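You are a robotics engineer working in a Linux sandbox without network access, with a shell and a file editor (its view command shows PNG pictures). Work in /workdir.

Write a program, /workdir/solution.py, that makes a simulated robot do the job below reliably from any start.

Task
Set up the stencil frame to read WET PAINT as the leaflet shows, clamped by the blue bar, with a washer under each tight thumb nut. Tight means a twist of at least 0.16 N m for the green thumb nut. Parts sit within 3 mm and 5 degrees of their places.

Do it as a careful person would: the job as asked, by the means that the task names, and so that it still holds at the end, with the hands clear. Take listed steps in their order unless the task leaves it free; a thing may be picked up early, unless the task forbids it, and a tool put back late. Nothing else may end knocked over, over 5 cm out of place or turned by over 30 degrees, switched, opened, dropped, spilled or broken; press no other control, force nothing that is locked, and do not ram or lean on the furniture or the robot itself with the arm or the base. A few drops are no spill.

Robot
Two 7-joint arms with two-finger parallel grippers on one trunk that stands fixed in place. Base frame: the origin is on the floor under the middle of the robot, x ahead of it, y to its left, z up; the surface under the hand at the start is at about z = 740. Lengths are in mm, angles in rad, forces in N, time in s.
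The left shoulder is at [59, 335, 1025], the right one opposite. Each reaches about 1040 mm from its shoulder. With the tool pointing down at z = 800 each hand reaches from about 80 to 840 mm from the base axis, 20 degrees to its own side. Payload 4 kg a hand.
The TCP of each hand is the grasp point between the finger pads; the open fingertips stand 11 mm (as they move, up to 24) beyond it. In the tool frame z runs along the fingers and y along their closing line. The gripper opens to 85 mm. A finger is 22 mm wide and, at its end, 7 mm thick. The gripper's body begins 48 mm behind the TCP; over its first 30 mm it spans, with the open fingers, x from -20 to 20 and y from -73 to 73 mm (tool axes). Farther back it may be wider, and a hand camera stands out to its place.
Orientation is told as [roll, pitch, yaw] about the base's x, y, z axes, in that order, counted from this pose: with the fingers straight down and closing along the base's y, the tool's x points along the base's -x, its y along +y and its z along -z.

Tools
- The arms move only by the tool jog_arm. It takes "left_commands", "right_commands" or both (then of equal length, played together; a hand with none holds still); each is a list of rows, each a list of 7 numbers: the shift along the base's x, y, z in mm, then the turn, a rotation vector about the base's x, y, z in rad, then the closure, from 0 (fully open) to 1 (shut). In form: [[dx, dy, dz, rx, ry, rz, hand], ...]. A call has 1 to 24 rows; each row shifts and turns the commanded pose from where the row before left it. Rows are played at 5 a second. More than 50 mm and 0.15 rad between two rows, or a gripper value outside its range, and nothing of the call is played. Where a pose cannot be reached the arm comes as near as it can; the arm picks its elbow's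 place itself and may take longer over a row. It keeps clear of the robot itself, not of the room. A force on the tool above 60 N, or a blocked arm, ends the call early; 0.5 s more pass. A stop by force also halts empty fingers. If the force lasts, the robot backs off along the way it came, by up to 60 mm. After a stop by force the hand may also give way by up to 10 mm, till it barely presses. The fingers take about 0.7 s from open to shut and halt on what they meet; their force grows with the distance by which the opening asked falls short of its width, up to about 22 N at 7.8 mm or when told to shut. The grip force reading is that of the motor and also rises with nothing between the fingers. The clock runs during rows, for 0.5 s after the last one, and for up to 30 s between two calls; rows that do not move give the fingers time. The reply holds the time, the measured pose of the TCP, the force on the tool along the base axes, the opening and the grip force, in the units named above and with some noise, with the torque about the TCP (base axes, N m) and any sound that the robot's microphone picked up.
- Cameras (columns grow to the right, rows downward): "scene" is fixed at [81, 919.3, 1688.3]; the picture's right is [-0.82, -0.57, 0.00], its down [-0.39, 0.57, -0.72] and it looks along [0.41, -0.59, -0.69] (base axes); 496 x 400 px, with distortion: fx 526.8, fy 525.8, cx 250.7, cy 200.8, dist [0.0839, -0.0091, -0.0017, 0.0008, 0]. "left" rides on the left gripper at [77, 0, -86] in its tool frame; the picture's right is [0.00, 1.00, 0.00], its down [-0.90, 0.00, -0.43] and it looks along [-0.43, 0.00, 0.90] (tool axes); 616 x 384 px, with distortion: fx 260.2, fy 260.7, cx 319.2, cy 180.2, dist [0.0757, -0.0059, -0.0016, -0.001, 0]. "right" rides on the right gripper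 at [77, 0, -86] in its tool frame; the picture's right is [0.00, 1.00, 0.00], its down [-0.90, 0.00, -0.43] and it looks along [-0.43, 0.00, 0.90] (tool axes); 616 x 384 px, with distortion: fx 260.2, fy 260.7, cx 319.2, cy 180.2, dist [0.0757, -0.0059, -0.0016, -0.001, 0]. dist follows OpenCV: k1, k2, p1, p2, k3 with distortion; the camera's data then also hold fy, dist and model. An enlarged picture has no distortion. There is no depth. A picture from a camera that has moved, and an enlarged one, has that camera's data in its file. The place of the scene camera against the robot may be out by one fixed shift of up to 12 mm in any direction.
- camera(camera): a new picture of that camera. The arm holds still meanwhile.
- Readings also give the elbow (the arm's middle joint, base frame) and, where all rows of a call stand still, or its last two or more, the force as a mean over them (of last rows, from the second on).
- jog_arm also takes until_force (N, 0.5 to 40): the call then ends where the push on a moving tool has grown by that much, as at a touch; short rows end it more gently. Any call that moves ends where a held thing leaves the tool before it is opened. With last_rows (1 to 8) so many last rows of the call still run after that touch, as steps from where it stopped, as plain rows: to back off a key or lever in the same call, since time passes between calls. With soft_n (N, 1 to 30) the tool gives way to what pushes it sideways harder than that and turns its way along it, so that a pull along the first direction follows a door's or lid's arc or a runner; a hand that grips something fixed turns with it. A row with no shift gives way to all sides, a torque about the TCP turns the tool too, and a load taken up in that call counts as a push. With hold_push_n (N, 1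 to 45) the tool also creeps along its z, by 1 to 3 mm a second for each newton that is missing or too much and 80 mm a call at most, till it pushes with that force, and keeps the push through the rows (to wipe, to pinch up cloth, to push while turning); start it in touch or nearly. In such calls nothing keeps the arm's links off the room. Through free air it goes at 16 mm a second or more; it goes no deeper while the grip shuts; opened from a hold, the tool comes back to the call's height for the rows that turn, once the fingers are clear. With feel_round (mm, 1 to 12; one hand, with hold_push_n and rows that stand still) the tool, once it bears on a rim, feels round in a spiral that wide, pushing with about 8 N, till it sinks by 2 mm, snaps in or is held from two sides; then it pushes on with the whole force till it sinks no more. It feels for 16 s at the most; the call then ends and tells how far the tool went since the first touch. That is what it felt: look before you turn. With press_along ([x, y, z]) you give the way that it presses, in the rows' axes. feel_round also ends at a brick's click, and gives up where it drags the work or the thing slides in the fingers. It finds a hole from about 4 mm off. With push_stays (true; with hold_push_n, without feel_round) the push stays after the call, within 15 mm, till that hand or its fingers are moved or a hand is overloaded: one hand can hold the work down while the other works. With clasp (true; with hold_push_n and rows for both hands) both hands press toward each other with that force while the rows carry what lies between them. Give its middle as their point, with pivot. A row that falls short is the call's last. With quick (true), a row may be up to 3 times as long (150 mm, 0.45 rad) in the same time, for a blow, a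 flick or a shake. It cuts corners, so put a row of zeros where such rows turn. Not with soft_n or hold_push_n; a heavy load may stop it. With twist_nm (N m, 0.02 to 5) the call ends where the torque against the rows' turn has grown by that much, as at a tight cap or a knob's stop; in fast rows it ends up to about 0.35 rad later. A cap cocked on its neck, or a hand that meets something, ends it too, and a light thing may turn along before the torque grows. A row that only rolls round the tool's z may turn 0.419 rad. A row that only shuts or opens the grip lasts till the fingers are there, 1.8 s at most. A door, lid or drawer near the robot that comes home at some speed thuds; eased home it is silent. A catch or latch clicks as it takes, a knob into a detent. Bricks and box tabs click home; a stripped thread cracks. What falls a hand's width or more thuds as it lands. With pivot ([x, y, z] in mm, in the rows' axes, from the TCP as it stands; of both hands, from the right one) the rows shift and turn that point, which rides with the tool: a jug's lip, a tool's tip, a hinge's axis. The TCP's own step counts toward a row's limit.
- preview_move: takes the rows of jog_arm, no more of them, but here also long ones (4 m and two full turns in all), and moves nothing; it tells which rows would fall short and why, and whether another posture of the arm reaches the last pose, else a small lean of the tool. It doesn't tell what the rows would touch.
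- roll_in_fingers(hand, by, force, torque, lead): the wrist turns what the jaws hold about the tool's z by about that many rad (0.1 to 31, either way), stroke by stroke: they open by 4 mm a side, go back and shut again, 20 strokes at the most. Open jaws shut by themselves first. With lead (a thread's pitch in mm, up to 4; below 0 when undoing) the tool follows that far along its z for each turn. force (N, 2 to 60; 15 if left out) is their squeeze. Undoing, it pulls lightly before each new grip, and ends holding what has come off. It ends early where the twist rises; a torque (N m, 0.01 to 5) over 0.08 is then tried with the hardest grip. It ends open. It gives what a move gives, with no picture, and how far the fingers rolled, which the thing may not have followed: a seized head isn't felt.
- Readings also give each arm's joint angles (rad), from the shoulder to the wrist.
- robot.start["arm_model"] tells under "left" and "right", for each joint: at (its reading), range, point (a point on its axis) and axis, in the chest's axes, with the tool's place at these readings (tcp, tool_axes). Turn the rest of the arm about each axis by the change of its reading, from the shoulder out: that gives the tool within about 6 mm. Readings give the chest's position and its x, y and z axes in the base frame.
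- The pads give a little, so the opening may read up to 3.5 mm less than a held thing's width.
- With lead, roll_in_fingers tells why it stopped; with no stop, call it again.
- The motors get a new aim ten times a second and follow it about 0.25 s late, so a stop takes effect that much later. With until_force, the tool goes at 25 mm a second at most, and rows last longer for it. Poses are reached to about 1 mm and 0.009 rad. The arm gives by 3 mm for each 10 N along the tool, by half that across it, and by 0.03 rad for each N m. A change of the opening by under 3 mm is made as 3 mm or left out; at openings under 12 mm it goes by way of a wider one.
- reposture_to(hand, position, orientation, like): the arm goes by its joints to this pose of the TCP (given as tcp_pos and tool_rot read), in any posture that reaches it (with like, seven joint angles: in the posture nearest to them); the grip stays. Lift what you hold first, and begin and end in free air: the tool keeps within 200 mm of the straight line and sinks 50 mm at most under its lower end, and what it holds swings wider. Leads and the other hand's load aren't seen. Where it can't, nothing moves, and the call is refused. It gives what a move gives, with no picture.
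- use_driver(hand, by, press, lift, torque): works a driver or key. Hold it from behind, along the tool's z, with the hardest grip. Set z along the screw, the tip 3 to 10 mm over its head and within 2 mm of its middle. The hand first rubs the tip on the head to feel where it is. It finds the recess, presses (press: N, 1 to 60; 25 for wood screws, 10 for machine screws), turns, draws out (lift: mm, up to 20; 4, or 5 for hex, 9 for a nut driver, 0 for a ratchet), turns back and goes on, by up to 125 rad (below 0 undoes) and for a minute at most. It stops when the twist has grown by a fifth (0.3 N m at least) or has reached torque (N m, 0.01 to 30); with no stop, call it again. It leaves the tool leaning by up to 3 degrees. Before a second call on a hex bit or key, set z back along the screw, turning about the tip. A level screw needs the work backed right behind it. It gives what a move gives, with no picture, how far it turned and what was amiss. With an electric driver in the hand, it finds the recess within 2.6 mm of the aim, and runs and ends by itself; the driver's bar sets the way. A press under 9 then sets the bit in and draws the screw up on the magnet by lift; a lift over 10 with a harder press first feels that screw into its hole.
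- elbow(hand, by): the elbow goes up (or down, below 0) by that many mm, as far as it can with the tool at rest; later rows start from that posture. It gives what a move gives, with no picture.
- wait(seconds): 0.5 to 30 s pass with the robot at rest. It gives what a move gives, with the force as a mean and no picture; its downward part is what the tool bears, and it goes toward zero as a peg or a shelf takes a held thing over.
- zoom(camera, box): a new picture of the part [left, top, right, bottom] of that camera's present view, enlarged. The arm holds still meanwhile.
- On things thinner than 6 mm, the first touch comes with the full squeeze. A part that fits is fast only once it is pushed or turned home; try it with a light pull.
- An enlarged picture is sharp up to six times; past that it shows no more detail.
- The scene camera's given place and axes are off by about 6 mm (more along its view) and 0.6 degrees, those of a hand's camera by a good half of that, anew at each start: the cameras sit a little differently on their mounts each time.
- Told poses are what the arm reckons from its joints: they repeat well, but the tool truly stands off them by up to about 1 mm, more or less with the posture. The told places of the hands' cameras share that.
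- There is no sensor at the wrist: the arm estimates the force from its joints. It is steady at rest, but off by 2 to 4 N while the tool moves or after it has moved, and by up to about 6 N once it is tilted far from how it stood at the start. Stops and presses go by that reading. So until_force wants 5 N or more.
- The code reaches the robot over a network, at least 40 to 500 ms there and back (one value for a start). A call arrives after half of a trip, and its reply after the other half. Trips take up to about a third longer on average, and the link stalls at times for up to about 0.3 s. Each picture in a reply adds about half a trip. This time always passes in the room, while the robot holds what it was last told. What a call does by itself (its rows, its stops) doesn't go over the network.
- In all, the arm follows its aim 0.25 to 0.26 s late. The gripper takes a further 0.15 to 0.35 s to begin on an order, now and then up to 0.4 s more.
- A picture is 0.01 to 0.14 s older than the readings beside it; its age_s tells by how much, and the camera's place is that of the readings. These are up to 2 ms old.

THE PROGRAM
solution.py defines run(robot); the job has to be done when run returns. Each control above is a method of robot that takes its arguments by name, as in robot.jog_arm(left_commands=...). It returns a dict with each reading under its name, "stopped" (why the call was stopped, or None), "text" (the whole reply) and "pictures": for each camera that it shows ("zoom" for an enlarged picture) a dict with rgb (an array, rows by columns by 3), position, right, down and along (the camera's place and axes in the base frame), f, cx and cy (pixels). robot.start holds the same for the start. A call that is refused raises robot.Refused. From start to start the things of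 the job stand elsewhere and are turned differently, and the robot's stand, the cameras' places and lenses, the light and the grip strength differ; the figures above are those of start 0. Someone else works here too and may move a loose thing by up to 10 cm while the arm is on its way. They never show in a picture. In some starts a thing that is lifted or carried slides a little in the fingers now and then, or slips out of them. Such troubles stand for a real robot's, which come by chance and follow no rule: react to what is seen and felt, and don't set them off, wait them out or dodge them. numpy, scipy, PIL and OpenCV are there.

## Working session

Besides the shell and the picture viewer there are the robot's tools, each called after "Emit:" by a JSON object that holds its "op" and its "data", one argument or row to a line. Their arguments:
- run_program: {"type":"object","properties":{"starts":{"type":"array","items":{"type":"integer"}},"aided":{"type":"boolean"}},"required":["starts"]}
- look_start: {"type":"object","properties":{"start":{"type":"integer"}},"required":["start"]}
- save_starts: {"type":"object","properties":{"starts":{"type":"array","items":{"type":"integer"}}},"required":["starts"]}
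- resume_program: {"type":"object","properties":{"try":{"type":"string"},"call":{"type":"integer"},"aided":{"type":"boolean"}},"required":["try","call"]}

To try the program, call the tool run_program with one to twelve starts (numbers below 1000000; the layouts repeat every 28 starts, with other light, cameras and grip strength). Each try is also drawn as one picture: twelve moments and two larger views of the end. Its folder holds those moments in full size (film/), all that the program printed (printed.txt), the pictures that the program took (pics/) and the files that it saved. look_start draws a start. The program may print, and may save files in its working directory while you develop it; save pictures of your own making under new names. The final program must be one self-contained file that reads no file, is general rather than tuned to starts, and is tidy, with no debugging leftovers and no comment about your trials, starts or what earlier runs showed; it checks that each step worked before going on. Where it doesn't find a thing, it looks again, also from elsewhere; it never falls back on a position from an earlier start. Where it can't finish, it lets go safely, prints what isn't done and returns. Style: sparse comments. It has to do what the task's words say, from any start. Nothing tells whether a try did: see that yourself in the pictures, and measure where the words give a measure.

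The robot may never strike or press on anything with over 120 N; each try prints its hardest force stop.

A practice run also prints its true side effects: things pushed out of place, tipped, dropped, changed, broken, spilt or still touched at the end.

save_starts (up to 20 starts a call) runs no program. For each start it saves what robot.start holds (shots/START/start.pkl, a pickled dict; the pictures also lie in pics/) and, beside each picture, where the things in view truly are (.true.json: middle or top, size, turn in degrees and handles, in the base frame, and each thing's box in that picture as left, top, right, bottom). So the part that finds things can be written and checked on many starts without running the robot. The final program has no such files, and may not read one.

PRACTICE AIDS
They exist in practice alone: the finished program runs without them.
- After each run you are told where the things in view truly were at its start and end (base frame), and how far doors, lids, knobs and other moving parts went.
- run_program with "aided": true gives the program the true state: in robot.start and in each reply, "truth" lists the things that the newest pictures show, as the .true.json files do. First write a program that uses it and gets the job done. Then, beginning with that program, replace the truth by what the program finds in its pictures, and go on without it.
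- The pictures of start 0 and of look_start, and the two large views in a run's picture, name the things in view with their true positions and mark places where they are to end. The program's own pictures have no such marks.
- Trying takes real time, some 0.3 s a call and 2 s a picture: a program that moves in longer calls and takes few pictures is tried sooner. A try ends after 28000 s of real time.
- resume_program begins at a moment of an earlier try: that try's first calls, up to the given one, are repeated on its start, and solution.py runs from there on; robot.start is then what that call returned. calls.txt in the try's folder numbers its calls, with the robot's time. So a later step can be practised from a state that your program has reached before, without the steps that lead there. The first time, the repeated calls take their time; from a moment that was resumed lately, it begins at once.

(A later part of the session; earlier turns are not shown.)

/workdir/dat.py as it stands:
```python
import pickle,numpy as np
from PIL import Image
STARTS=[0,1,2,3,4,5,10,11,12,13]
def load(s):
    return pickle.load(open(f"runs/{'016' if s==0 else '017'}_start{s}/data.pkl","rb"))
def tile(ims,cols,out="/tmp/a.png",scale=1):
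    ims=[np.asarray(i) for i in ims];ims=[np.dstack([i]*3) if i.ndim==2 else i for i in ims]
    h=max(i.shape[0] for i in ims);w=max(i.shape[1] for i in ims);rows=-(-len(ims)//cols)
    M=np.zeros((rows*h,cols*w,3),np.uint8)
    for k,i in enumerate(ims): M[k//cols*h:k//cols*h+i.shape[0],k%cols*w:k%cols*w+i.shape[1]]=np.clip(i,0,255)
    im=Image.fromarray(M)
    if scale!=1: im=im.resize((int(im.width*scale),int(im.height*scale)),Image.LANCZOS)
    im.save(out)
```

Emit:
{"op": "run_program", "data": {
  "starts": [0,2,4,7]
}}

```text
start 0: the program ran to its end; ended at 700 s after 548 calls; force stops 0; side effects: none; picture: runs/033_start0/film.png
truly, at the start (base frame, mm): stencil frame middle [566.0, 131.0, 761.0], turned -94.0 degrees; letter stencil middle [684.0, -20.0, 748.0], turned -97.0 degrees; letter stencil middle [683.0, 238.0, 748.0], turned -83.0 degrees; letter stencil middle [743.0, -167.0, 748.0], turned -96.0 degrees; blank stencil middle [698.0, 125.0, 748.0], turned -89.0 degrees; letter stencil middle [813.0, 348.0, 748.0], turned 72.0 degrees; letter stencil middle [683.0, -99.0, 748.0], turned -85.0 degrees; letter stencil middle [685.0, 179.0, 748.0], turned -92.0 degrees; letter stencil middle [719.0, 329.0, 748.0], turned 8.0 degrees; letter stencil middle [698.0, 48.0, 748.0], turned -82.0 degrees; blue clamp bar middle [376.0, 69.0, 746.0], turned 101.0 degrees; steel washer middle [611.0, 423.0, 757.0], turned 82.0 degrees; steel washer middle [496.0, -147.0, 757.0], turned 90.0 degrees; green thumb nut middle [613.0, 509.0, 748.0], turned -25.0 degrees; green thumb nut middle [544.0, -200.0, 748.0], turned -59.0 degrees; orange end disc middle [520.0, -340.0, 745.0], turned 90.0 degrees
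truly, at the end (base frame, mm): stencil frame middle [566.0, 131.0, 761.0], turned -94.0 degrees; letter stencil middle [576.0, 278.0, 759.0], turned -94.0 degrees; letter stencil middle [574.0, 242.0, 759.0], turned -94.0 degrees; letter stencil middle [556.0, -17.0, 759.0], turned -94.0 degrees; blank stencil middle [568.0, 168.0, 759.0], turned -94.0 degrees; letter stencil middle [566.0, 131.0, 759.0], turned -94.0 degrees; letter stencil middle [564.0, 94.0, 759.0], turned -94.0 degrees; letter stencil middle [561.0, 57.0, 759.0], turned -94.0 degrees; letter stencil middle [559.0, 20.0, 759.0], turned -94.0 degrees; letter stencil middle [571.0, 204.0, 759.0], turned -94.0 degrees; blue clamp bar middle [583.0, 129.0, 759.0], turned 86.0 degrees; steel washer middle [611.0, 423.0, 757.0], turned 82.0 degrees; steel washer middle [496.0, -147.0, 757.0], turned 90.0 degrees; green thumb nut middle [613.0, 509.0, 748.0], turned -25.0 degrees; green thumb nut middle [544.0, -200.0, 748.0], turned -59.0 degrees; narrow blue ring middle [480.0, -555.0, 746.0], turned 90.0 degrees
an't reach the pose
  #179 frame l frame q1.00 s0.31 (-0.2 -0.1 -0.3 | -0.03 0.08 0.01)
  #180 seated l bar q0.46 s0.31 (-0.1 -0.3 -0.7 | -0.02 -0.00 0.19)
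  #181 bar  bar q0.74 s1.00 (579.6 120.9 740.0 | 0.01 0.08 86.33)
PLAN bar (579.6 120.9 740.0 | 0.01 0.08 86.33) None
DRAG [ 67.61480784 -18.11733316   0.        ] left (579.6 120.9 776.0 | 0.00 0.00 178.17)
  #182 confirm l bar q0.77 s0.83 (574.4 121.2 739.0 | 0.02 0.18 86.35)
TROUBLE Trouble the left arm can't reach the pose
  #183 frame l frame q1.00 s0.31 (0.3 0.2 0.1 | -0.04 0.00 -0.01)
  #184 seated l bar q0.47 s0.31 (-0.1 -0.5 -1.9 | -0.07 -0.08 0.29)
  #185 bar  bar q0.74 s1.00 (579.8 121.0 740.0 | 0.01 0.09 86.34)
PLAN bar (579.8 121.0 740.0 | 0.01 0.09 86.34) None
DRAG [ 67.61480784 -18.11733316   0.        ] left (579.8 121.0 776.0 | 0.00 0.00 178.19)
  #186 confirm l bar q0.75 s0.84 (574.6 121.4 739.3 | 0.20 0.19 86.23)
TROUBLE Trouble the left arm can't reach the pose
  #187 frame l frame q1.00 s0.33 (0.0 0.1 -0.1 | 0.05 -0.02 0.01)
  #188 seated l bar q0.45 s0.32 (0.0 -0.0 -0.6 | -0.01 0.02 0.23)
  #189 bar  bar q0.74 s1.00 (579.6 121.1 740.0 | 0.01 0.09 86.33)
PLAN bar (579.6 121.1 740.0 | 0.01 0.09 86.33) None
DRAG [ 86.93332437 -23.29371406   0.        ] left (579.6 121.1 776.0 | 0.00 0.00 178.19)
  #190 confirm l bar q0.75 s0.84 (574.3 121.4 738.9 | 0.03 0.18 86.33)
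TROUBLE Trouble the left arm can't reach the pose
  #191 frame l frame q1.00 s0.31 (0.1 -0.3 -0.1 | 0.07 -0.02 -0.03)
  #192 seated l bar q0.48 s0.31 (-0.2 -0.7 -2.3 | -0.08 -0.12 0.29)
  #193 bar  bar q0.75 s1.00 (579.6 120.8 739.9 | 0.01 0.10 86.33)
PLAN bar (579.6 120.8 739.9 | 0.01 0.10 86.33) None
DRAG [ 67.61480784 -18.11733316   0.        ] left (579.6 120.8 775.9 | 0.00 0.00 -170.38)
  #194 confirm l bar q0.66 s0.87 (575.1 121.1 739.2 | -0.02 0.20 86.22)
TROUBLE Trouble the left arm can't reach the pose
  #195 frame l frame q1.00 s0.33 (-0.1 0.3 0.2 | 0.03 -0.06 0.01)
  #196 seated l bar q0.45 s0.32 (0.2 0.0 -0.5 | -0.01 0.05 0.24)
  #197 bar  bar q0.76 s1.00 (579.5 120.8 740.0 | 0.01 0.09 86.34)
PLAN bar (579.5 120.8 740.0 | 0.01 0.09 86.34) None
DRAG [67.61480784 18.11733316  0.        ] left (579.5 120.8 776.0 | 0.00 0.00 -170.38)
  #198 confirm l bar q0.69 s0.87 (575.0 121.1 738.9 | 0.12 0.18 86.15)
TROUBLE Trouble the left arm can't reach the pose
Stopped: the left arm can't reach the pose. Not done: placing the bar, placing the washer, placing the washer, placing the nut, placing the nut, tightening the nuts.

start 2: the program ran to its end; ended at 1186 s after 566 calls; force stops 0; side effects: none; picture: runs/033_start2/film.png
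truly, at the start (base frame, mm): stencil frame middle [622.0, 143.0, 761.0], turned -89.0 degrees; letter stencil middle [754.0, 17.0, 748.0], turned -93.0 degrees; letter stencil middle [732.0, 309.0, 748.0], turned -87.0 degrees; letter stencil middle [759.0, -163.0, 748.0], turned 53.0 degrees; blank stencil middle [742.0, 164.0, 748.0], turned -91.0 degrees; letter stencil middle [754.0, 489.0, 748.0], turned 80.0 degrees; letter stencil middle [734.0, -76.0, 748.0], turned -64.0 degrees; letter stencil middle [731.0, 237.0, 748.0], turned -115.0 degrees; letter stencil middle [737.0, 396.0, 748.0], turned -96.0 degrees; letter stencil middle [747.0, 101.0, 748.0], turned 96.0 degrees; blue clamp bar middle [536.0, 65.0, 746.0], turned -92.0 degrees; steel washer middle [638.0, 410.0, 757.0], turned 80.0 degrees; steel washer middle [650.0, -151.0, 757.0], turned 78.0 degrees; green thumb nut middle [601.0, 485.0, 748.0], turned 116.0 degrees; green thumb nut middle [598.0, -133.0, 748.0], turned 90.0 degrees; orange end disc middle [570.0, -290.0, 745.0], turned 90.0 degrees
truly, at the end (base frame, mm): stencil frame middle [622.0, 143.0, 761.0], turned -89.0 degrees; letter stencil middle [619.0, 291.0, 759.0], turned -89.0 degrees; letter stencil middle [619.0, 254.0, 759.0], turned -89.0 degrees; letter stencil middle [625.0, -5.0, 759.0], turned -88.0 degrees; blank stencil middle [621.0, 180.0, 759.0], turned -89.0 degrees; letter stencil middle [622.0, 143.0, 759.0], turned -89.0 degrees; letter stencil middle [622.0, 106.0, 759.0], turned -89.0 degrees; letter stencil middle [623.0, 70.0, 759.0], turned -89.0 degrees; letter stencil middle [624.0, 33.0, 759.0], turned -89.0 degrees; letter stencil middle [620.0, 218.0, 759.0], turned -89.0 degrees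; blue clamp bar middle [640.0, 144.0, 759.0], turned 91.0 degrees; steel washer middle [636.0, 333.0, 766.0], turned 2.0 degrees; green thumb nut middle [635.0, 333.0, 775.0], turned -129.0 degrees; green thumb nut middle [644.0, -46.0, 775.0], turned -172.0 degrees; narrow blue ring middle [530.0, -505.0, 746.0], turned 90.0 degrees; narrow blue ring middle [580.0, -375.0, 746.0], turned 90.0 degrees
0.0 0.1 | 0.01 -0.25 -0.01)
  down False [[-0.14, -0.2, -0.26]]
  roll 0.24 None 16.755 [ 0.2 -0.2] 38.9
  roll 0.24 None 14.661 [-0.4 -0.1] 38.9
  #204 frame r frame q0.89 s0.41 (-0.2 -0.4 -0.0 | 0.14 0.02 0.02)
  #205 seated r nut q1.00 s0.67 (-0.0 0.0 -0.4 | 0.05 -0.24 0.00)
  sits [[0.02, 0.04, -0.36]]
  #206 frame r frame q1.00 s0.26 (0.2 -0.2 0.3 | 0.06 0.11 -0.03)
  #207 seated r nut q1.00 s0.67 (-0.1 -0.1 -0.5 | 0.36 -0.10 -0.00)
  roll 0.1 the twist at the wrist rose to the torque asked for 7.557 [-0.1  0. ] 38.9
  #208 frame r frame q1.00 s0.33 (0.1 0.3 -0.3 | 0.06 -0.03 -0.03)
  #209 seated r nut q1.00 s0.67 (-0.1 0.0 -0.7 | 0.20 -0.25 0.00)
  #210 frame l frame q1.00 s0.19 (-0.1 0.3 -0.3 | 0.08 0.01 0.02)
  #211 seated l nut q1.00 s0.67 (-0.1 0.1 -0.6 | -0.44 -0.39 -0.00)
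  roll 0.24 the twist at the wrist rose to the torque asked for 6.021 [-0.5  0.8] 38.4
  roll 0.36 the twist at the wrist rose to the torque asked for 0.925 [-0.9  0.2] 37.9
  roll 0.36 the twist at the wrist rose to the torque asked for 0.017 [-1.   0.2] 37.9
  roll 0.36 the twist at the wrist rose to the torque asked for 0.017 [-1.3  0.5] 37.9
  #212 frame l frame q1.00 s0.27 (0.2 -0.9 -0.9 | 0.05 0.15 0.10)
  #213 seated l nut q1.00 s0.65 (-0.0 0.1 -0.6 | -0.47 0.15 -0.00)
  #214 frame r frame q1.00 s0.27 (-0.2 0.2 0.2 | -0.00 0.11 -0.02)
  #215 seated r nut q1.00 s0.67 (-0.1 -0.0 -0.8 | 0.27 -0.36 -0.00)
  roll 0.24 the twist at the wrist rose to the torque asked for 0.0 [-0.1  0.2] 37.9
  roll 0.36 the twist at the wrist rose to the torque asked for 0.017 [-0.5 -0.1] 37.9
  roll 0.36 the twist at the wrist rose to the torque asked for 0.017 [-0.5  0.1] 37.9
  roll 0.36 the twist at the wrist rose to the torque asked for 0.017 [-0.8  0.4] 37.9
  #216 frame r frame q1.00 s0.23 (0.0 -0.6 0.2 | 0.06 0.11 -0.14)
  #217 seated r nut q1.00 s0.67 (-0.1 -0.1 -0.8 | 0.56 -0.27 0.00)
  #218 frame l frame q1.00 s0.20 (0.1 0.3 -0.3 | 0.14 0.03 0.09)
  #219 seated l nut q1.00 s0.67 (-0.1 0.0 -0.7 | -0.13 -0.28 -0.00)
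  roll 0.24 the twist at the wrist rose to the torque asked for 0.0 [-0.8 -0.2] 38.4
  roll 0.36 the twist at the wrist rose to the torque asked for 0.017 [-0.7  0.4] 38.4
  roll 0.36 the twist at the wrist rose to the torque asked for 0.0 [-0.8 -0.1] 38.4
  roll 0.36 the twist at the wrist rose to the torque asked for 0.017 [-0.7 -0.1] 38.4
  #220 frame l frame q1.00 s0.28 (0.2 -0.1 -0.9 | 0.15 0.13 0.04)
  #221 seated l nut q1.00 s0.67 (-0.1 0.0 -0.7 | -0.21 -0.19 0.00)

start 4: the program ran to its end; ended at 1158 s after 529 calls; force stops 0; side effects: none; picture: runs/033_start4/film.png
truly, at the start (base frame, mm): stencil frame middle [563.0, 210.0, 761.0], turned -90.0 degrees; letter stencil middle [682.0, 72.0, 748.0], turned -92.0 degrees; letter stencil middle [674.0, 355.0, 748.0], turned -89.0 degrees; letter stencil middle [855.0, -39.0, 748.0], turned -160.0 degrees; blank stencil middle [668.0, 199.0, 748.0], turned -87.0 degrees; letter stencil middle [598.0, 535.0, 748.0], turned 84.0 degrees; letter stencil middle [673.0, -52.0, 748.0], turned -13.0 degrees; letter stencil middle [675.0, 290.0, 748.0], turned -95.0 degrees; letter stencil middle [684.0, 457.0, 748.0], turned 174.0 degrees; letter stencil middle [685.0, 137.0, 748.0], turned -84.0 degrees; blue clamp bar middle [465.0, 230.0, 746.0], turned -93.0 degrees; steel washer middle [532.0, 467.0, 757.0], turned 111.0 degrees; steel washer middle [574.0, -96.0, 757.0], turned 89.0 degrees; green thumb nut middle [442.0, 530.0, 748.0], turned 144.0 degrees; green thumb nut middle [502.0, -49.0, 748.0], turned 107.0 degrees; orange end disc middle [520.0, -240.0, 745.0], turned 90.0 degrees
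truly, at the end (base frame, mm): stencil frame middle [562.0, 210.0, 761.0], turned -90.0 degrees; letter stencil middle [563.0, 358.0, 759.0], turned -90.0 degrees; letter stencil middle [563.0, 322.0, 759.0], turned -90.0 degrees; letter stencil middle [563.0, 62.0, 759.0], turned -90.0 degrees; blank stencil middle [563.0, 248.0, 759.0], turned -90.0 degrees; letter stencil middle [563.0, 211.0, 759.0], turned -90.0 degrees; letter stencil middle [563.0, 173.0, 759.0], turned -90.0 degrees; letter stencil middle [563.0, 137.0, 759.0], turned -90.0 degrees; letter stencil middle [563.0, 99.0, 759.0], turned -90.0 degrees; letter stencil middle [563.0, 285.0, 759.0], turned -90.0 degrees; blue clamp bar middle [581.0, 210.0, 759.0], turned 90.0 degrees; steel washer middle [581.0, 400.0, 766.0], turned 0.0 degrees; green thumb nut middle [580.0, 400.0, 775.0], turned -138.0 degrees; green thumb nut middle [581.0, 20.0, 775.0], turned 22.0 degrees; narrow blue ring middle [480.0, -455.0, 746.0], turned 90.0 degrees; washer rest middle [532.0, 467.0, 748.0], turned -69.0 degrees
0.1 | 0.01 -0.08 0.00)
  down False [[-0.35, -0.1, -0.65]]
  roll 0.24 None 16.755 [0.3 0.2] 38.3
  roll 0.24 None 14.661 [0.5 0.2] 38.3
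  #182 frame r frame q0.95 s0.40 (0.0 -0.1 -0.1 | -0.06 -0.05 0.13)
  #183 seated r nut q1.00 s0.67 (-0.1 0.1 -0.3 | -0.40 -0.18 0.00)
  sits [[-0.01, -0.09, -0.31]]
  #184 frame r frame q1.00 s0.23 (-0.0 0.4 0.1 | -0.01 0.04 -0.13)
  #185 seated r nut q1.00 s0.67 (-0.1 -0.0 -0.8 | 0.21 -0.12 0.00)
  roll 0.1 the twist at the wrist rose to the torque asked for 7.871 [-0.  -0.2] 38.3
  #186 frame r frame q1.00 s0.32 (-0.0 -0.3 -0.3 | 0.01 -0.10 0.10)
  #187 seated r nut q1.00 s0.65 (-0.1 0.0 -0.6 | 0.11 -0.26 0.00)
  #188 frame l frame q1.00 s0.18 (-0.1 0.8 -0.1 | 0.02 0.01 -0.00)
  #189 seated l nut q1.00 s0.67 (-0.1 -0.0 -0.2 | 0.12 -0.17 0.00)
  roll 0.24 the twist at the wrist rose to the torque asked for 6.231 [-0.8  0.9] 38.0
  roll 0.36 the twist at the wrist rose to the torque asked for 0.017 [-0.9  0.3] 38.0
  roll 0.36 the twist at the wrist rose to the torque asked for 0.017 [-0.4  0.5] 38.0
  roll 0.36 the twist at the wrist rose to the torque asked for 0.017 [-0.7  0.2] 38.3
  #190 frame l frame q1.00 s0.29 (0.1 -0.2 0.1 | -0.05 -0.05 -0.05)
  #191 seated l nut q1.00 s0.63 (-0.1 -0.0 -0.7 | 0.14 -0.18 0.00)
  #192 frame l frame q1.00 s0.28 (-0.2 -0.3 0.0 | 0.07 0.04 -0.02)
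  #193 seated l nut q1.00 s0.67 (-0.1 -0.1 -0.7 | 0.26 -0.13 0.00)
  roll 0.24 the twist at the wrist rose to the torque asked for 0.035 [0.1 0.7] 39.1
  roll 0.36 the twist at the wrist rose to the torque asked for 0.017 [-0.1 -0.5] 38.3
  roll 0.36 the twist at the wrist rose to the torque asked for 0.035 [ 0.  -0.3] 38.3
  roll 0.36 the twist at the wrist rose to the torque asked for 0.017 [-0.2  0.1] 38.3
  #194 frame l frame q1.00 s0.16 (0.2 -0.2 -0.1 | 0.05 0.00 -0.09)
  #195 seated l nut q1.00 s0.65 (-0.1 -0.1 -0.9 | 0.30 -0.35 0.00)
  #196 frame l frame q1.00 s0.21 (0.1 0.3 -0.2 | 0.04 0.03 0.07)
  #197 seated l nut q1.00 s0.67 (-0.1 -0.0 -0.7 | 0.23 -0.23 0.00)
  roll 0.24 the twist at the wrist rose to the torque asked for 0.017 [-0.5  0.2] 38.3
  roll 0.36 the twist at the wrist rose to the torque asked for 0.017 [-0.6 -0.1] 38.3
  roll 0.36 the twist at the wrist rose to the torque asked for 0.0 [-0.9  0.2] 38.3
  roll 0.36 the twist at the wrist rose to the torque asked for 0.017 [-1.1  0. ] 38.3
  #198 frame l frame q1.00 s0.27 (-0.3 -0.4 0.0 | 0.02 -0.04 0.08)
  #199 seated l nut q1.00 s0.67 (-0.1 0.0 -0.5 | 0.04 -0.20 -0.00)

start 7: the program ran to its end; ended at 1237 s after 604 calls; force stops 0; side effects: none; picture: runs/033_start7/film.png
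truly, at the start (base frame, mm): stencil frame middle [568.0, 108.0, 761.0], turned -91.0 degrees; letter stencil middle [680.0, -29.0, 748.0], turned -94.0 degrees; letter stencil middle [684.0, 251.0, 748.0], turned -97.0 degrees; letter stencil middle [676.0, -215.0, 748.0], turned 167.0 degrees; blank stencil middle [693.0, 113.0, 748.0], turned -76.0 degrees; letter stencil middle [689.0, 400.0, 748.0], turned 96.0 degrees; letter stencil middle [701.0, -104.0, 748.0], turned -89.0 degrees; letter stencil middle [674.0, 191.0, 748.0], turned -86.0 degrees; letter stencil middle [696.0, 326.0, 748.0], turned -83.0 degrees; letter stencil middle [690.0, 31.0, 748.0], turned -90.0 degrees; blue clamp bar middle [447.0, 147.0, 746.0], turned -95.0 degrees; steel washer middle [589.0, 409.0, 757.0], turned 71.0 degrees; steel washer middle [608.0, -171.0, 757.0], turned 116.0 degrees; green thumb nut middle [526.0, 424.0, 748.0], turned 109.0 degrees; green thumb nut middle [452.0, -193.0, 748.0], turned -36.0 degrees; orange end disc middle [520.0, -340.0, 745.0], turned 90.0 degrees
truly, at the end (base frame, mm): stencil frame middle [568.0, 108.0, 761.0], turned -91.0 degrees; letter stencil middle [571.0, 256.0, 759.0], turned -92.0 degrees; letter stencil middle [570.0, 219.0, 759.0], turned -92.0 degrees; letter stencil middle [564.0, -40.0, 759.0], turned -92.0 degrees; blank stencil middle [568.0, 145.0, 759.0], turned -92.0 degrees; letter stencil middle [567.0, 108.0, 759.0], turned -92.0 degrees; letter stencil middle [569.0, 182.0, 759.0], turned -91.0 degrees; blue clamp bar middle [586.0, 107.0, 759.0], turned -91.0 degrees; green thumb nut middle [590.0, 297.0, 775.0], turned 100.0 degrees; green thumb nut middle [582.0, -82.0, 775.0], turned 168.0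 degrees; narrow blue ring middle [480.0, -555.0, 746.0], turned 90.0 degrees; narrow blue ring middle [530.0, -425.0, 746.0], turned 90.0 degrees; orange end disc middle [520.0, -340.0, 745.0], turned 90.0 degrees; washer rest middle [589.0, 409.0, 748.0], turned -109.0 degrees; long white spacer middle [610.0, -420.0, 750.0], turned 90.0 degrees
)
  #194 grip r nut q1.00 s0.73 (-0.0 0.2 0.2 | 0.01 -0.18 -0.01)
  miss [[0.22, -0.44, 0.44]]
  #195 frame r frame q1.00 s0.13 (-0.1 -0.4 -0.1 | 0.02 0.01 -0.07)
  #196 grip r nut q1.00 s0.73 (0.1 -0.1 -0.1 | 0.01 0.74 -0.00)
  down False [[-0.49, -0.14, -0.13]]
  roll 0.24 None 17.104 [ 0.2 -0.2] 38.4
  roll 0.24 None 12.392 [ 0.  -0.6] 38.4
  roll 0.24 None 1.92 [ 0.2 -0.6] 38.4
  #197 frame r frame q1.00 s0.38 (1.0 -0.2 -0.1 | 0.02 -0.00 0.03)
  #198 seated r nut q1.00 s0.65 (-0.0 -0.0 -0.2 | -0.31 -0.05 -0.00)
  sits [[-0.0, -0.02, -0.15]]
  #199 frame r frame q1.00 s0.25 (-0.8 0.3 0.1 | -0.04 0.05 -0.03)
  #200 seated r nut q1.00 s0.67 (-0.1 -0.0 -0.4 | 0.18 -0.22 0.00)
  roll 0.1 the twist at the wrist rose to the torque asked for 7.854 [ 0.2 -0.7] 38.4
  #201 frame r frame q1.00 s0.32 (0.3 0.1 -0.0 | -0.02 -0.04 0.01)
  #202 seated r nut q1.00 s0.65 (0.0 0.1 -0.9 | -0.04 -0.11 0.00)
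  #203 frame l frame q1.00 s0.25 (0.5 0.0 -0.9 | -0.01 0.17 -0.00)
  #204 seated l nut q1.00 s0.67 (-0.1 0.2 -0.2 | -0.81 -0.18 -0.00)
  roll 0.24 it turns too hard, or the strokes slip, at about 0.22 N m 5.184 [0.2 1. ] 38.4
  roll 0.24 the twist at the wrist rose to the torque asked for 0.855 [0.1 0.5] 38.4
  roll 0.36 None 1.204 [-0.2  0.4] 38.8
  roll 0.36 None 1.204 [0.3 0.6] 38.8
  roll 0.36 the twist at the wrist rose to the torque asked for 0.436 [0.4 0.7] 39.6
  #205 frame l frame q1.00 s0.33 (-0.8 -0.4 -0.4 | -0.03 0.04 0.02)
  #206 seated l nut q1.00 s0.65 (-0.0 0.1 -1.1 | -0.46 0.03 0.00)
  #207 frame r frame q1.00 s0.20 (0.6 0.2 -0.0 | -0.03 0.01 -0.00)
  #208 seated r nut q1.00 s0.67 (-0.1 -0.0 -0.8 | 0.17 -0.35 0.00)
  roll 0.24 the twist at the wrist rose to the torque asked for 0.384 [0.1 0.3] 38.4
  roll 0.36 the twist at the wrist rose to the torque asked for 0.017 [0.2 0.6] 38.8
  roll 0.36 None 1.204 [-0.5 -0.1] 38.8
  roll 0.36 None 1.204 [-0.4  0.2] 38.8
  #209 frame r frame q1.00 s0.25 (0.2 0.5 -0.1 | 0.02 -0.01 -0.05)
  #210 seated r nut q1.00 s0.65 (0.0 0.0 -0.4 | 0.09 -0.15 -0.00)
  #211 frame l frame q1.00 s0.26 (-0.4 -0.7 -0.4 | 0.03 0.07 0.04)
  #212 seated l nut q1.00 s0.67 (-0.2 -0.1 -0.8 | 0.38 -0.65 0.00)
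  roll 0.24 the twist at the wrist rose to the torque asked for 0.035 [0.3 0.1] 38.4
  roll 0.36 None 1.204 [-0.1 -0. ] 38.0
  roll 0.36 None 1.204 [-0.2  0.9] 38.8
  roll 0.36 None 1.204 [0.6 0.9] 39.6
  #213 frame l frame q1.00 s0.32 (-0.4 -0.7 -0.4 | -0.00 0.07 0.03)
  #214 seated l nut q1.00 s0.67 (0.0 0.1 -0.7 | -0.25 0.16 -0.00)
```

```bash
cd /workdir && grep -n -E "TROUBLE|HELD|STOP|DRAG|PLAN" runs/033_start0/printed.txt | head -40; grep -n -A42 "PLAN bar" runs/033_start0/printed.txt | head -70; for s in 2 4 7; do echo == $s; grep -E "TROUBLE|HELD|STOP|DRAG|seated . bar" runs/*_start$s/printed.txt | grep -E "^runs/03[3-6]"; done; ls runs | tail -5
```

```text
23:PLAN W stencil (686.0 -20.1 739.9 | -0.27 0.25 -96.63) (3, 'left', '(0.0 -37.0 28.8 | 0.00 0.00 180.00)')
41:PLAN E stencil (685.1 239.0 739.3 | -0.23 0.55 -83.10) (-1, 'left', '(0.0 -37.0 28.8 | 0.00 0.00 180.00)')
43:TROUBLE Trouble the E stencil isn't where it was
46:PLAN E stencil (712.5 242.9 739.9 | -0.08 -0.03 -82.41) (-2, 'left', '(0.0 -37.0 28.8 | 0.00 0.00 180.00)')
64:PLAN T stencil (699.8 49.6 740.0 | -0.13 -0.05 -82.46) (0, 'left', '(0.0 -37.0 28.8 | 0.00 0.00 180.00)')
82:PLAN blank stencil (700.9 125.4 739.5 | -0.28 0.58 -89.61) (-1, 'left', '(0.0 -37.0 28.8 | 0.00 0.00 180.00)')
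100:PLAN P stencil (812.9 349.5 740.3 | -0.33 -0.61 72.00) None
101:DRAG [-63.63961031  63.63961031   0.        ] left (803.5 349.3 764.4 | 0.43 -22.91 87.02)
104:PLAN P stencil (812.8 348.5 739.3 | 0.10 -0.12 72.04) None
105:DRAG [-77.78174593  77.78174593   0.        ] left (803.5 348.4 763.4 | 0.40 -22.91 86.95)
109:PLAN P stencil (737.6 424.2 739.2 | 0.11 -0.19 71.70) (7, 'left', '(-1.9 -37.0 29.8 | -0.00 -5.73 180.00)')
127:PLAN A stencil (685.5 -99.4 739.9 | -0.48 0.11 -84.80) (3, 'right', '(0.0 -37.0 28.8 | 0.00 0.00 180.00)')
145:PLAN I stencil (687.1 180.0 739.4 | -0.22 0.60 -92.09) (1, 'left', '(0.0 -37.0 28.8 | 0.00 0.00 180.00)')
163:PLAN N stencil (720.5 330.0 739.3 | 0.03 -0.68 8.22) (12, 'left', '(-3.7 -37.0 30.5 | -0.00 -11.46 180.00)')
166:HELD N stencil width 0.0 of 2.0 at [642.5 169.9 792.3] before [719.8 329.2 791.2] stopped in row 8 (left hand): the held thing left the tool; the commanded pose is now the measured one
167:TROUBLE Trouble the N stencil has left the fingers
169:PLAN N stencil (666.4 219.3 738.8 | -0.17 0.32 -30.34) (-3, 'left', '(0.0 -37.0 28.8 | 0.00 0.00 180.00)')
187:PLAN T stencil (745.2 -167.1 740.1 | -0.40 0.08 -95.99) (3, 'right', '(0.0 -37.0 28.8 | 0.00 0.00 180.00)')
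190:HELD T stencil width 0.0 of 2.0 at [ 741.1 -165.9  792.3] before [ 741.4 -166.   751.3] stopped in row 4 (right hand): the held thing left the tool; the commanded pose is now the measured one
191:TROUBLE Trouble the T stencil has left the fingers
193:PLAN T stencil (741.0 -165.8 739.1 | 0.17 0.33 -95.70) (-2, 'right', '(0.0 -37.0 28.8 | 0.00 0.00 180.00)')
196:HELD T stencil width 0.0 of 2.0 at [ 740.8 -165.   792. ] before [ 741.2 -165.1  752.2] stopped in row 3 (right hand): the held thing left the tool; the commanded pose is now the measured one
197:TROUBLE Trouble the T stencil has left the fingers
199:PLAN T stencil (740.4 -165.6 739.2 | 0.15 0.28 -95.08) (3, 'right', '(0.0 -37.0 28.8 | 0.00 0.00 180.00)')
220:PLAN bar (377.3 68.3 739.3 | 0.07 0.00 101.14) (-6, 'right', '(0.0 0.0 28.8 | 0.00 0.00 0.00)')
248:TROUBLE Trouble the bar isn't in its seat
256:PLAN bar (580.1 121.3 740.0 | 0.01 0.08 86.20) None
257:DRAG [ 67.61480784 -18.11733316   0.        ] left (580.1 121.3 776.0 | 0.00 0.00 166.77)
259:TROUBLE Trouble the left arm can't reach the pose
266:PLAN bar (579.5 120.9 740.0 | 0.01 0.09 86.28) None
267:DRAG [ 67.61480784 -18.11733316   0.        ] left (579.5 120.9 776.0 | 0.00 0.00 178.16)
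269:TROUBLE Trouble the left arm can't reach the pose
273:PLAN bar (579.6 120.6 739.9 | 0.01 0.09 86.34) None
274:DRAG [70.  0.  0.] left (579.6 120.6 775.9 | 0.00 0.00 178.14)
276:TROUBLE Trouble the left arm can't reach the pose
280:PLAN bar (579.5 120.9 739.9 | 0.01 0.09 86.32) None
281:DRAG [70.  0.  0.] left (579.5 120.9 775.9 | 0.00 0.00 178.16)
283:TROUBLE Trouble the left arm can't reach the pose
287:PLAN bar (579.6 120.9 740.0 | 0.01 0.08 86.33) None
288:DRAG [ 67.61480784 -18.11733316   0.        ] left (579.6 120.9 776.0 | 0.00 0.00 178.17)
220:PLAN bar (377.3 68.3 739.3 | 0.07 0.00 101.14) (-6, 'right', '(0.0 0.0 28.8 | 0.00 0.00 0.00)')
221-  #137 confirm r bar q0.96 s0.70 (375.1 67.9 739.7 | -0.13 -0.04 100.92)
222-  pick (-0.6 -0.3 -0.1 | -0.13 0.38 0.13) 14.8
223-  #138 frame r frame q1.00 s0.24 (0.0 0.4 -0.1 | -0.01 -0.27 0.01)
224-  #139 frame l frame q1.00 s0.20 (-0.2 -0.4 0.0 | 0.05 -0.03 -0.03)
225-  #140 grip r bar q0.77 s0.33 (-2.1 0.1 1.3 | -0.10 0.14 -0.38)
226-  miss [[-2.27, 1.72, 2.97], [-2.24, -2.96, 4.27]]
227-  #141 frame r frame q1.00 s0.24 (0.0 0.3 -0.1 | 0.15 -0.23 0.05)
228-  #142 frame l frame q1.00 s0.22 (-0.0 -0.3 0.2 | 0.05 -0.07 -0.05)
229-  #143 grip r bar q0.81 s0.33 (0.2 -0.1 -0.6 | -0.12 -0.34 0.12)
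230-  miss [[0.45, 1.54, -0.07], [0.46, -0.37, 1.05]]
231-  #144 frame r frame q1.00 s0.22 (0.0 0.3 -0.1 | 0.01 -0.11 0.05)
232-  #145 frame l frame q1.00 s0.22 (0.1 -0.3 0.2 | 0.09 -0.09 -0.04)
233-  #146 grip r bar q0.82 s0.34 (0.1 -0.1 -0.1 | -0.12 -0.13 0.08)
234-  miss [[-0.78, 1.14, 0.52], [-0.77, -0.43, -1.33]]
235-  #147 frame r frame q1.00 s0.24 (0.0 0.3 -0.6 | 0.01 -0.37 0.06)
236-  #148 frame l frame q1.00 s0.21 (-0.0 -0.3 0.2 | 0.03 -0.06 -0.06)
237-  #149 grip r bar q0.81 s0.34 (-0.3 0.0 0.5 | -0.12 0.28 -0.03)
238-  miss [[0.01, -0.34, 0.23], [0.01, 0.13, -0.19]]
239-  #150 frame r frame q1.00 s0.07 (0.0 0.5 0.0 | 0.00 -0.00 0.07)
240-  #151 frame l frame q1.00 s0.23 (-0.1 -0.5 0.2 | 0.02 -0.05 -0.07)
241-  #152 grip r bar q0.62 s0.37 (0.5 0.0 1.8 | -0.01 -1.42 0.09)
242-  down False [[-0.24, -0.71, -3.35], [-0.18, 0.37, 3.1]]
243-  #153 frame l frame q1.00 s0.31 (0.0 -0.1 0.1 | 0.04 -0.05 0.01)
244-  #154 seated l bar q0.73 s0.34 (0.8 2.6 -5.7 | 0.24 0.24 -0.18)
245-  sits [[-0.76, -2.01, -6.47]]
246-  #155 frame r frame q1.00 s0.32 (0.1 0.0 0.0 | 0.01 0.01 0.00)
247-  #156 seated r bar q0.52 s0.34 (0.1 0.3 -1.7 | 0.06 -0.01 -0.28)
248-TROUBLE Trouble the bar isn't in its seat
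249-  #157 frame l frame q1.00 s0.31 (-0.1 -0.0 0.1 | 0.01 -0.03 -0.00)
250-  #158 seated l bar q0.73 s0.34 (-0.8 -2.6 -5.7 | -0.24 -0.26 -0.18)
251-  sits [[-0.76, -2.04, -6.57]]
252-  #159 frame r frame q1.00 s0.32 (0.1 0.0 -0.1 | 0.04 -0.00 -0.00)
253-  #160 seated r bar q0.52 s0.34 (-0.0 -0.5 -2.3 | -0.08 0.07 -0.29)
254-  #161 examine 0.30 l rest q0.41 s0.68 (467.2 652.3 740.1 | 0.03 0.06 110.22)
255-  #162 bar  bar q0.73 s1.00 (580.1 121.3 740.0 | 0.01 0.08 86.20)
256:PLAN bar (580.1 121.3 740.0 | 0.01 0.08 86.20) None
257-DRAG [ 67.61480784 -18.11733316   0.        ] left (580.1 121.3 776.0 | 0.00 0.00 166.77)
258-  #163 confirm l bar q0.73 s0.84 (575.6 121.6 739.0 | 0.19 0.17 86.11)
259-TROUBLE Trouble the left arm can't reach the pose
260-  #164 frame l frame q1.00 s0.31 (0.2 0.1 0.5 | -0.02 -0.08 -0.03)
261-  #165 seated l bar q0.45 s0.32 (-0.0 -0.1 -0.9 | -0.03 0.00 0.23)
262-  #166 examine 0.37 l rest q0.20 s1.00 (467.8 657.0 740.0 | 0.02 -0.07 102.68)
263-  #167 bar  bar q0.70 s1.00 (583.0 121.9 740.1 | 0.00 -0.12 86.36)
264-  #168 bar  bar q0.79 s1.00 (589.5 120.8 740.0 | -0.00 -0.04 86.42)
265-  #169 bar  bar q0.74 s1.00 (579.5 120.9 740.0 | 0.01 0.09 86.28)
266:PLAN bar (579.5 120.9 740.0 | 0.01 0.09 86.28) None
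267-DRAG [ 67.61480784 -18.11733316   0.        ] left (579.5 120.9 776.0 | 0.00 0.00 178.16)
268-  #170 confirm l bar q0.77 s0.85 (574.4 121.2 738.9 | 0.09 0.17 86.25)
269-TROUBLE Trouble the left arm can't reach the pose
270-  #171 frame l frame q1.00 s0.31 (-0.1 0.1 -0.0 | -0.03 0.02 0.02)
271-  #172 seated l bar q0.47 s0.31 (-0.0 -0.3 -0.8 | -0.03 -0.01 0.22)
272-  #173 bar  bar q0.75 s1.00 (579.6 120.6 739.9 | 0.01 0.09 86.34)
273:PLAN bar (579.6 120.6 739.9 | 0.01 0.09 86.34) None
274-DRAG [70.  0.  0.] left (579.6 120.6 775.9 | 0.00 0.00 178.14)
275-  #174 confirm l bar q0.72 s0.84 (574.5 121.0 739.2 | 0.16 0.18 86.25)
276-TROUBLE Trouble the left arm can't reach the pose
277-  #175 frame l frame q1.00 s0.31 (0.0 0.0 -0.1 | 0.03 -0.00 0.00)
278-  #176 seated l bar q0.46 s0.32 (-0.0 0.0 -0.3 | -0.01 0.05 0.21)
279-  #177 bar  bar q0.76 s1.00 (579.5 120.9 739.9 | 0.01 0.09 86.32)
280:PLAN bar (579.5 120.9 739.9 | 0.01 0.09 86.32) None
281-DRAG [70.  0.  0.] left (579.5 120.9 775.9 | 0.00 0.00 178.16)
282-  #178 confirm l bar q0.77 s0.85 (574.6 121.2 739.4 | 0.21 0.19 86.23)
283-TROUBLE Trouble the left arm can't reach the pose
284-  #179 frame l frame q1.00 s0.31 (-0.2 -0.1 -0.3 | -0.03 0.08 0.01)
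285-  #180 seated l bar q0.46 s0.31 (-0.1 -0.3 -0.7 | -0.02 -0.00 0.19)
286-  #181 bar  bar q0.74 s1.00 (579.6 120.9 740.0 | 0.01 0.08 86.33)
287:PLAN bar (579.6 120.9 740.0 | 0.01 0.08 86.33) None
288-DRAG [ 67.61480784 -18.11733316   0.        ] left (579.6 120.9 776.0 | 0.00 0.00 178.17)
289-  #182 confirm l bar q0.77 s0.83 (574.4 121.2 739.0 | 0.02 0.18 86.35)
== 2
runs/033_start2/printed.txt:  #151 seated l bar q0.65 s0.23 (-0.6 1.1 -3.6 | 0.10 -0.09 -0.46)
runs/033_start2/printed.txt:  #153 seated r bar q0.91 s0.37 (0.3 -0.2 -6.1 | -0.34 0.39 -0.05)
== 4
runs/033_start4/printed.txt:  #141 seated l bar q0.95 s0.35 (-0.5 -1.0 -5.7 | -0.31 -0.22 -0.09)
runs/033_start4/printed.txt:  #143 seated r bar q0.70 s0.25 (0.5 1.6 -3.7 | 0.05 0.35 0.24)
== 7
032_start0
033_start0
033_start2
033_start4
033_start7
```

```bash
cd /workdir && cat mo.py off.py && python - <<'EOF'
import cv2, numpy as np
ims=[cv2.imread("runs/033_start0/n%03d.jpg"%n) for n in (154,156,165)]+[cv2.imread("runs/033_start4/n%03d.jpg"%n) for n in (141,)]
print([i.shape for i in ims])
cv2.imwrite("/tmp/a.png", np.vstack(ims))
EOF
```

```text
import sys, cv2, numpy as np
# usage: mo.py rundir out scale cols x0,y0,x1,y1|- n1 n2 ...
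d, out, scale, cols, crop = sys.argv[1], sys.argv[2], float(sys.argv[3]), int(sys.argv[4]), sys.argv[5]
ims = []
for n in sys.argv[6:]:
    im = cv2.imread("%s/n%03d.jpg" % (d, int(n)))
    if crop != "-":
        x0, y0, x1, y1 = map(int, crop.split(","))
        im = im[y0:y1, x0:x1]
    im = cv2.resize(im, None, fx=scale, fy=scale, interpolation=cv2.INTER_CUBIC)
    cv2.putText(im, "#" + n, (4, 16), cv2.FONT_HERSHEY_SIMPLEX, 0.6, (255, 255, 255), 2)
    ims.append(im)
h, w = max(i.shape[0] for i in ims), max(i.shape[1] for i in ims)
ims = [cv2.copyMakeBorder(i, 0, h - i.shape[0], 0, w - i.shape[1], cv2.BORDER_CONSTANT) for i in ims]
while len(ims) % cols: ims.append(np.zeros_like(ims[0]))
cv2.imwrite(out, np.vstack([np.hstack(ims[k:k + cols]) for k in range(0, len(ims), cols)]))
from dat import *
import time
for f in ("a_core","b_shapes","c_view"): exec(open(f"src/{f}.py").read())
class H:
    def __init__(s): s.width=0;s.mount=np.eye(4);s.tint=np.ones(3);s.calibrated=False
def tint(p):
    m=np.median(p["rgb"][:200,100:520].reshape(-1,3),0);return m/m.mean()
def draw(view,items,solids=(),k=1):
    im=cv2.resize(view.picture["rgb"],None,fx=k,fy=k,interpolation=cv2.INTER_CUBIC)
    for shape,T in items:
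        for e in shape.edges:
            P=view.outline(e,T)[0];P=P[view.shows(P,solids)]
            for x,y in (view.project(P)+.5)*k-.5: im[int(round(y)),int(round(x))]=(255,0,0);
    return im
def truthT(t,z=BENCH): return pose((*t["centre"][:2],z),np.radians(t["yaw"]))
def show(T): return "(%.1f %.1f %.1f yaw %.2f tilt %.2f)"%(*T[:3,3],np.degrees(yaw_of(T)),np.degrees(tilt_of(T)))
import pickle
def note_data(run, n):
    vs, items, solids = pickle.load(open("runs/%s/n%03d.pkl" % (run, n), "rb"))
    views = []
    for picture, T, tl, tn, fingers in vs:
        h = H(); h.calibrated = True; h.tint = tn
        v = View(picture, h); v.T, v.tool, v.fingers = T, tl, fingers
        views.append(v)
    return views, items, solids
def arrows(view, shape, T, solids=(), k=6, box=None, reach=1.5):
    im = cv2.resize(view.picture["rgb"], None, fx=k, fy=k, interpolation=cv2.INTER_CUBIC)
    for e in shape.edges:
        rows, _ = view.trace(e, T, reach, solids)
        for r in rows:
            p = (view.project(apply(T, r[:3])) + .5) * k - .5; q = (r[3:5] + .5) * k - .5
            cv2.circle(im, tuple(int(round(v)) for v in p), 2, (255, 0, 0), -1)
            if r[8]: cv2.circle(im, tuple(int(round(v)) for v in q), 2, (0, 255, 255), -1)
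    if box: im = im[box[1] * k:box[3] * k, box[0] * k:box[2] * k]
    return im
[(384, 1232, 3), (384, 1232, 3), (384, 1232, 3), (384, 1232, 3)]
```

View /tmp/a.png

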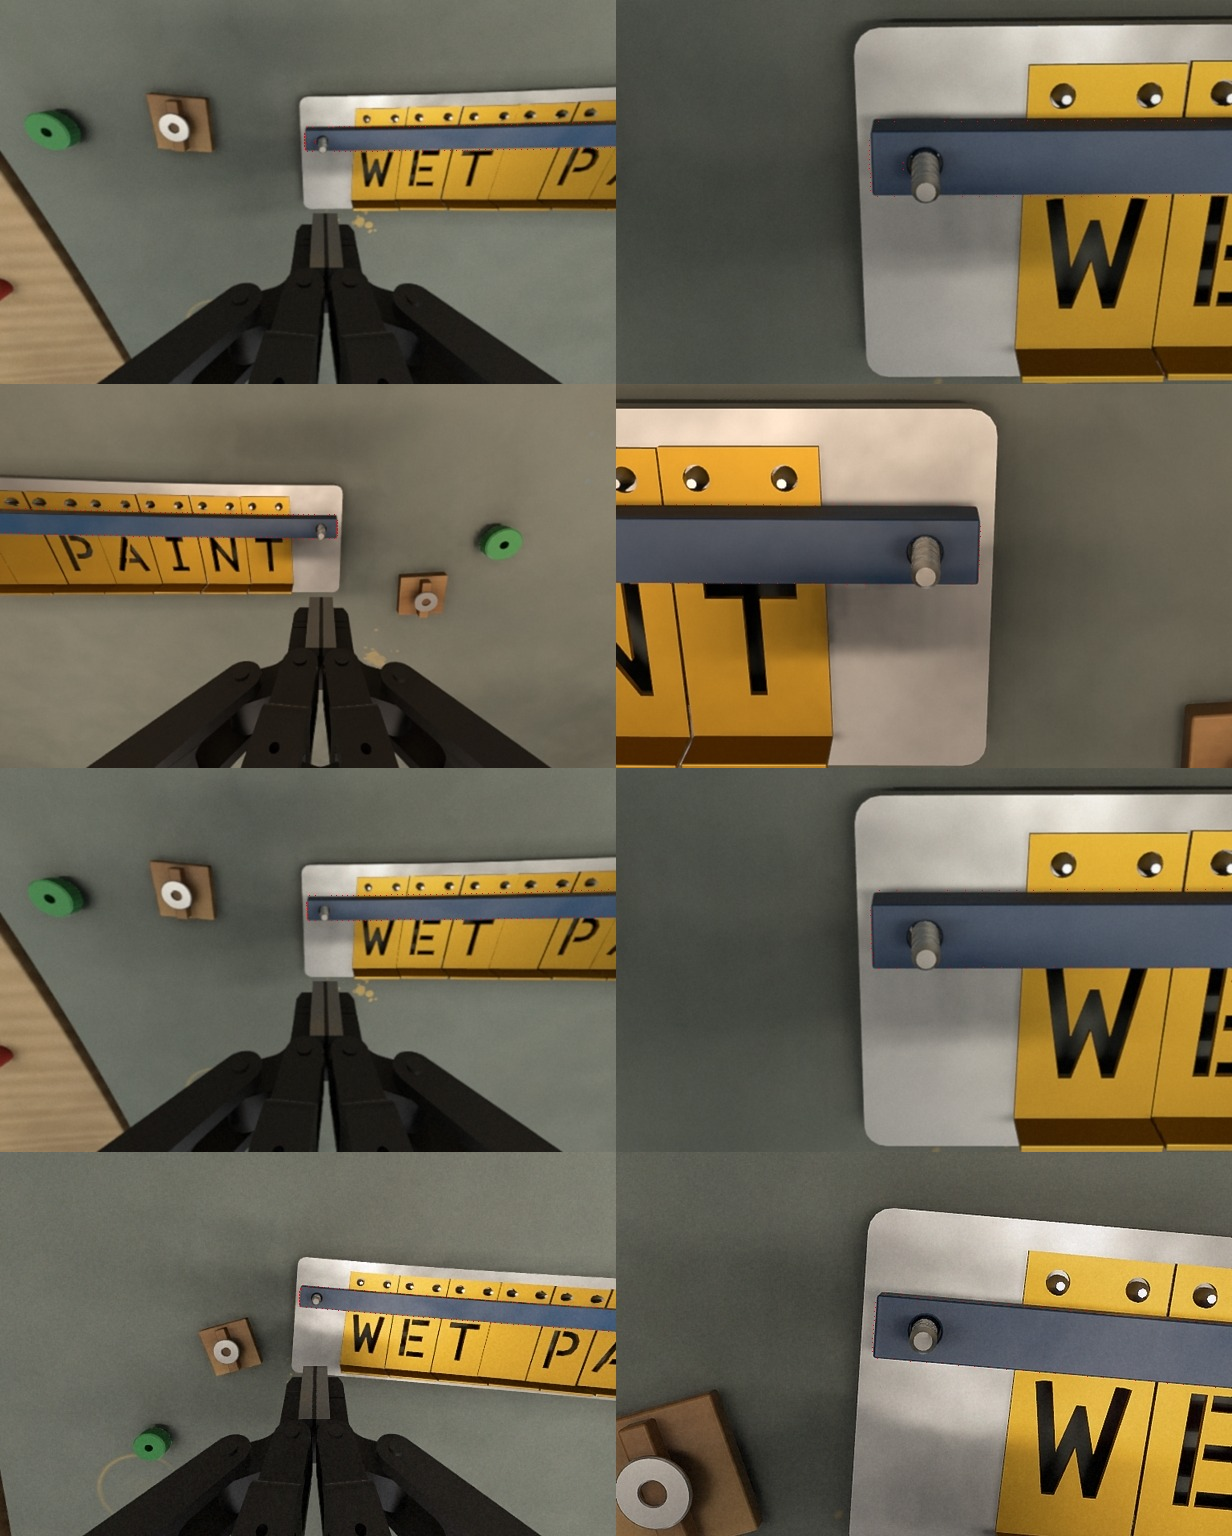

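```bash
cd /workdir && grep -E "seated . bar|grip . bar" runs/0[23]*/printed.txt | awk '{print $1,$2,$3,$4,$6}' | sed 's/runs\///; s/\/printed.txt://' | awk '{k=$1" "$3; a[k]=a[k]" "$2$4$5} END {for (k in a) print k, a[k]}' | sort | cut -c1-260; grep -E "TROUBLE|HELD|STOP|DRAG|seated . bar" runs/033_start7/printed.txt
```

```text
027_start1 grip  #129lq0.76 #132lq0.85 #135lq0.76 #138lq0.85 #141lq0.78 #144lq0.84 #148lq0.77 #151lq0.81 #154lq0.76 #157lq0.85 #160lq0.75 #163lq0.84 #167lq0.76 #170lq0.85 #173lq0.74 #176lq0.86 #179lq0.77 #182lq0.74 #185lq0.76
027_start1 seated  #188lq0.87
028_start1 grip  #127lq0.74 #130lq0.82 #133lq0.81 #136lq0.84 #139lq0.62
028_start1 seated  #142lq0.74
029_start3 grip  #128lq0.84 #131lq0.87 #134lq0.89 #137lq0.72
029_start3 seated  #140lq0.90
029_start5 grip  #131lq0.83 #134lq0.81 #137lq0.83 #140lq0.84 #143lq0.72 #146lq0.78 #149lq0.82 #152lq0.80 #155lq0.84 #158lq0.66 #161lq0.81 #164lq0.77 #167lq0.82 #170lq0.70 #173lq0.79 #176lq0.83 #179lq0.82 #182lq0.82 #185lq0.74 #189lq0.84 #192lq0.83 #195lq0.84 #
029_start5 seated  #277lq0.80 #308lq0.71
029_start6 grip  #125rq0.77 #128rq0.88 #131rq0.87 #134rq0.84 #137rq0.61
029_start6 seated  #140rq0.72
033_start0 grip  #140rq0.77 #143rq0.81 #146rq0.82 #149rq0.81 #152rq0.62
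033_start0 seated  #154lq0.73 #156rq0.52 #158lq0.73 #160rq0.52 #165lq0.45 #172lq0.47 #176lq0.46 #180lq0.46 #184lq0.47 #188lq0.45 #192lq0.48 #196lq0.45
033_start2 grip  #128lq0.66 #131lq0.77 #134lq0.74 #137lq0.71 #140lq0.82 #143lq0.77 #146lq0.72 #149lq0.83
033_start2 seated  #151lq0.65 #153rq0.91
033_start4 grip  #130lq0.81 #133lq0.82 #136lq0.82 #139lq0.75
033_start4 seated  #141lq0.95 #143rq0.70
033_start7 grip  #127rq0.66 #130rq0.77 #133rq0.73 #136rq0.75 #139rq0.71 #142rq0.74 #147rq0.61 #150rq0.76 #153rq0.70 #156rq0.81
033_start7 seated  #158lq0.95 #160rq0.78
TROUBLE Trouble the fingers missed the T stencil
TROUBLE Trouble the bar won't line up
  #158 seated l bar q0.95 s0.34 (0.8 1.2 -8.2 | 0.43 0.42 -0.17)
  #160 seated r bar q0.78 s0.36 (-0.8 2.3 -6.3 | 0.27 -0.15 -0.11)
```

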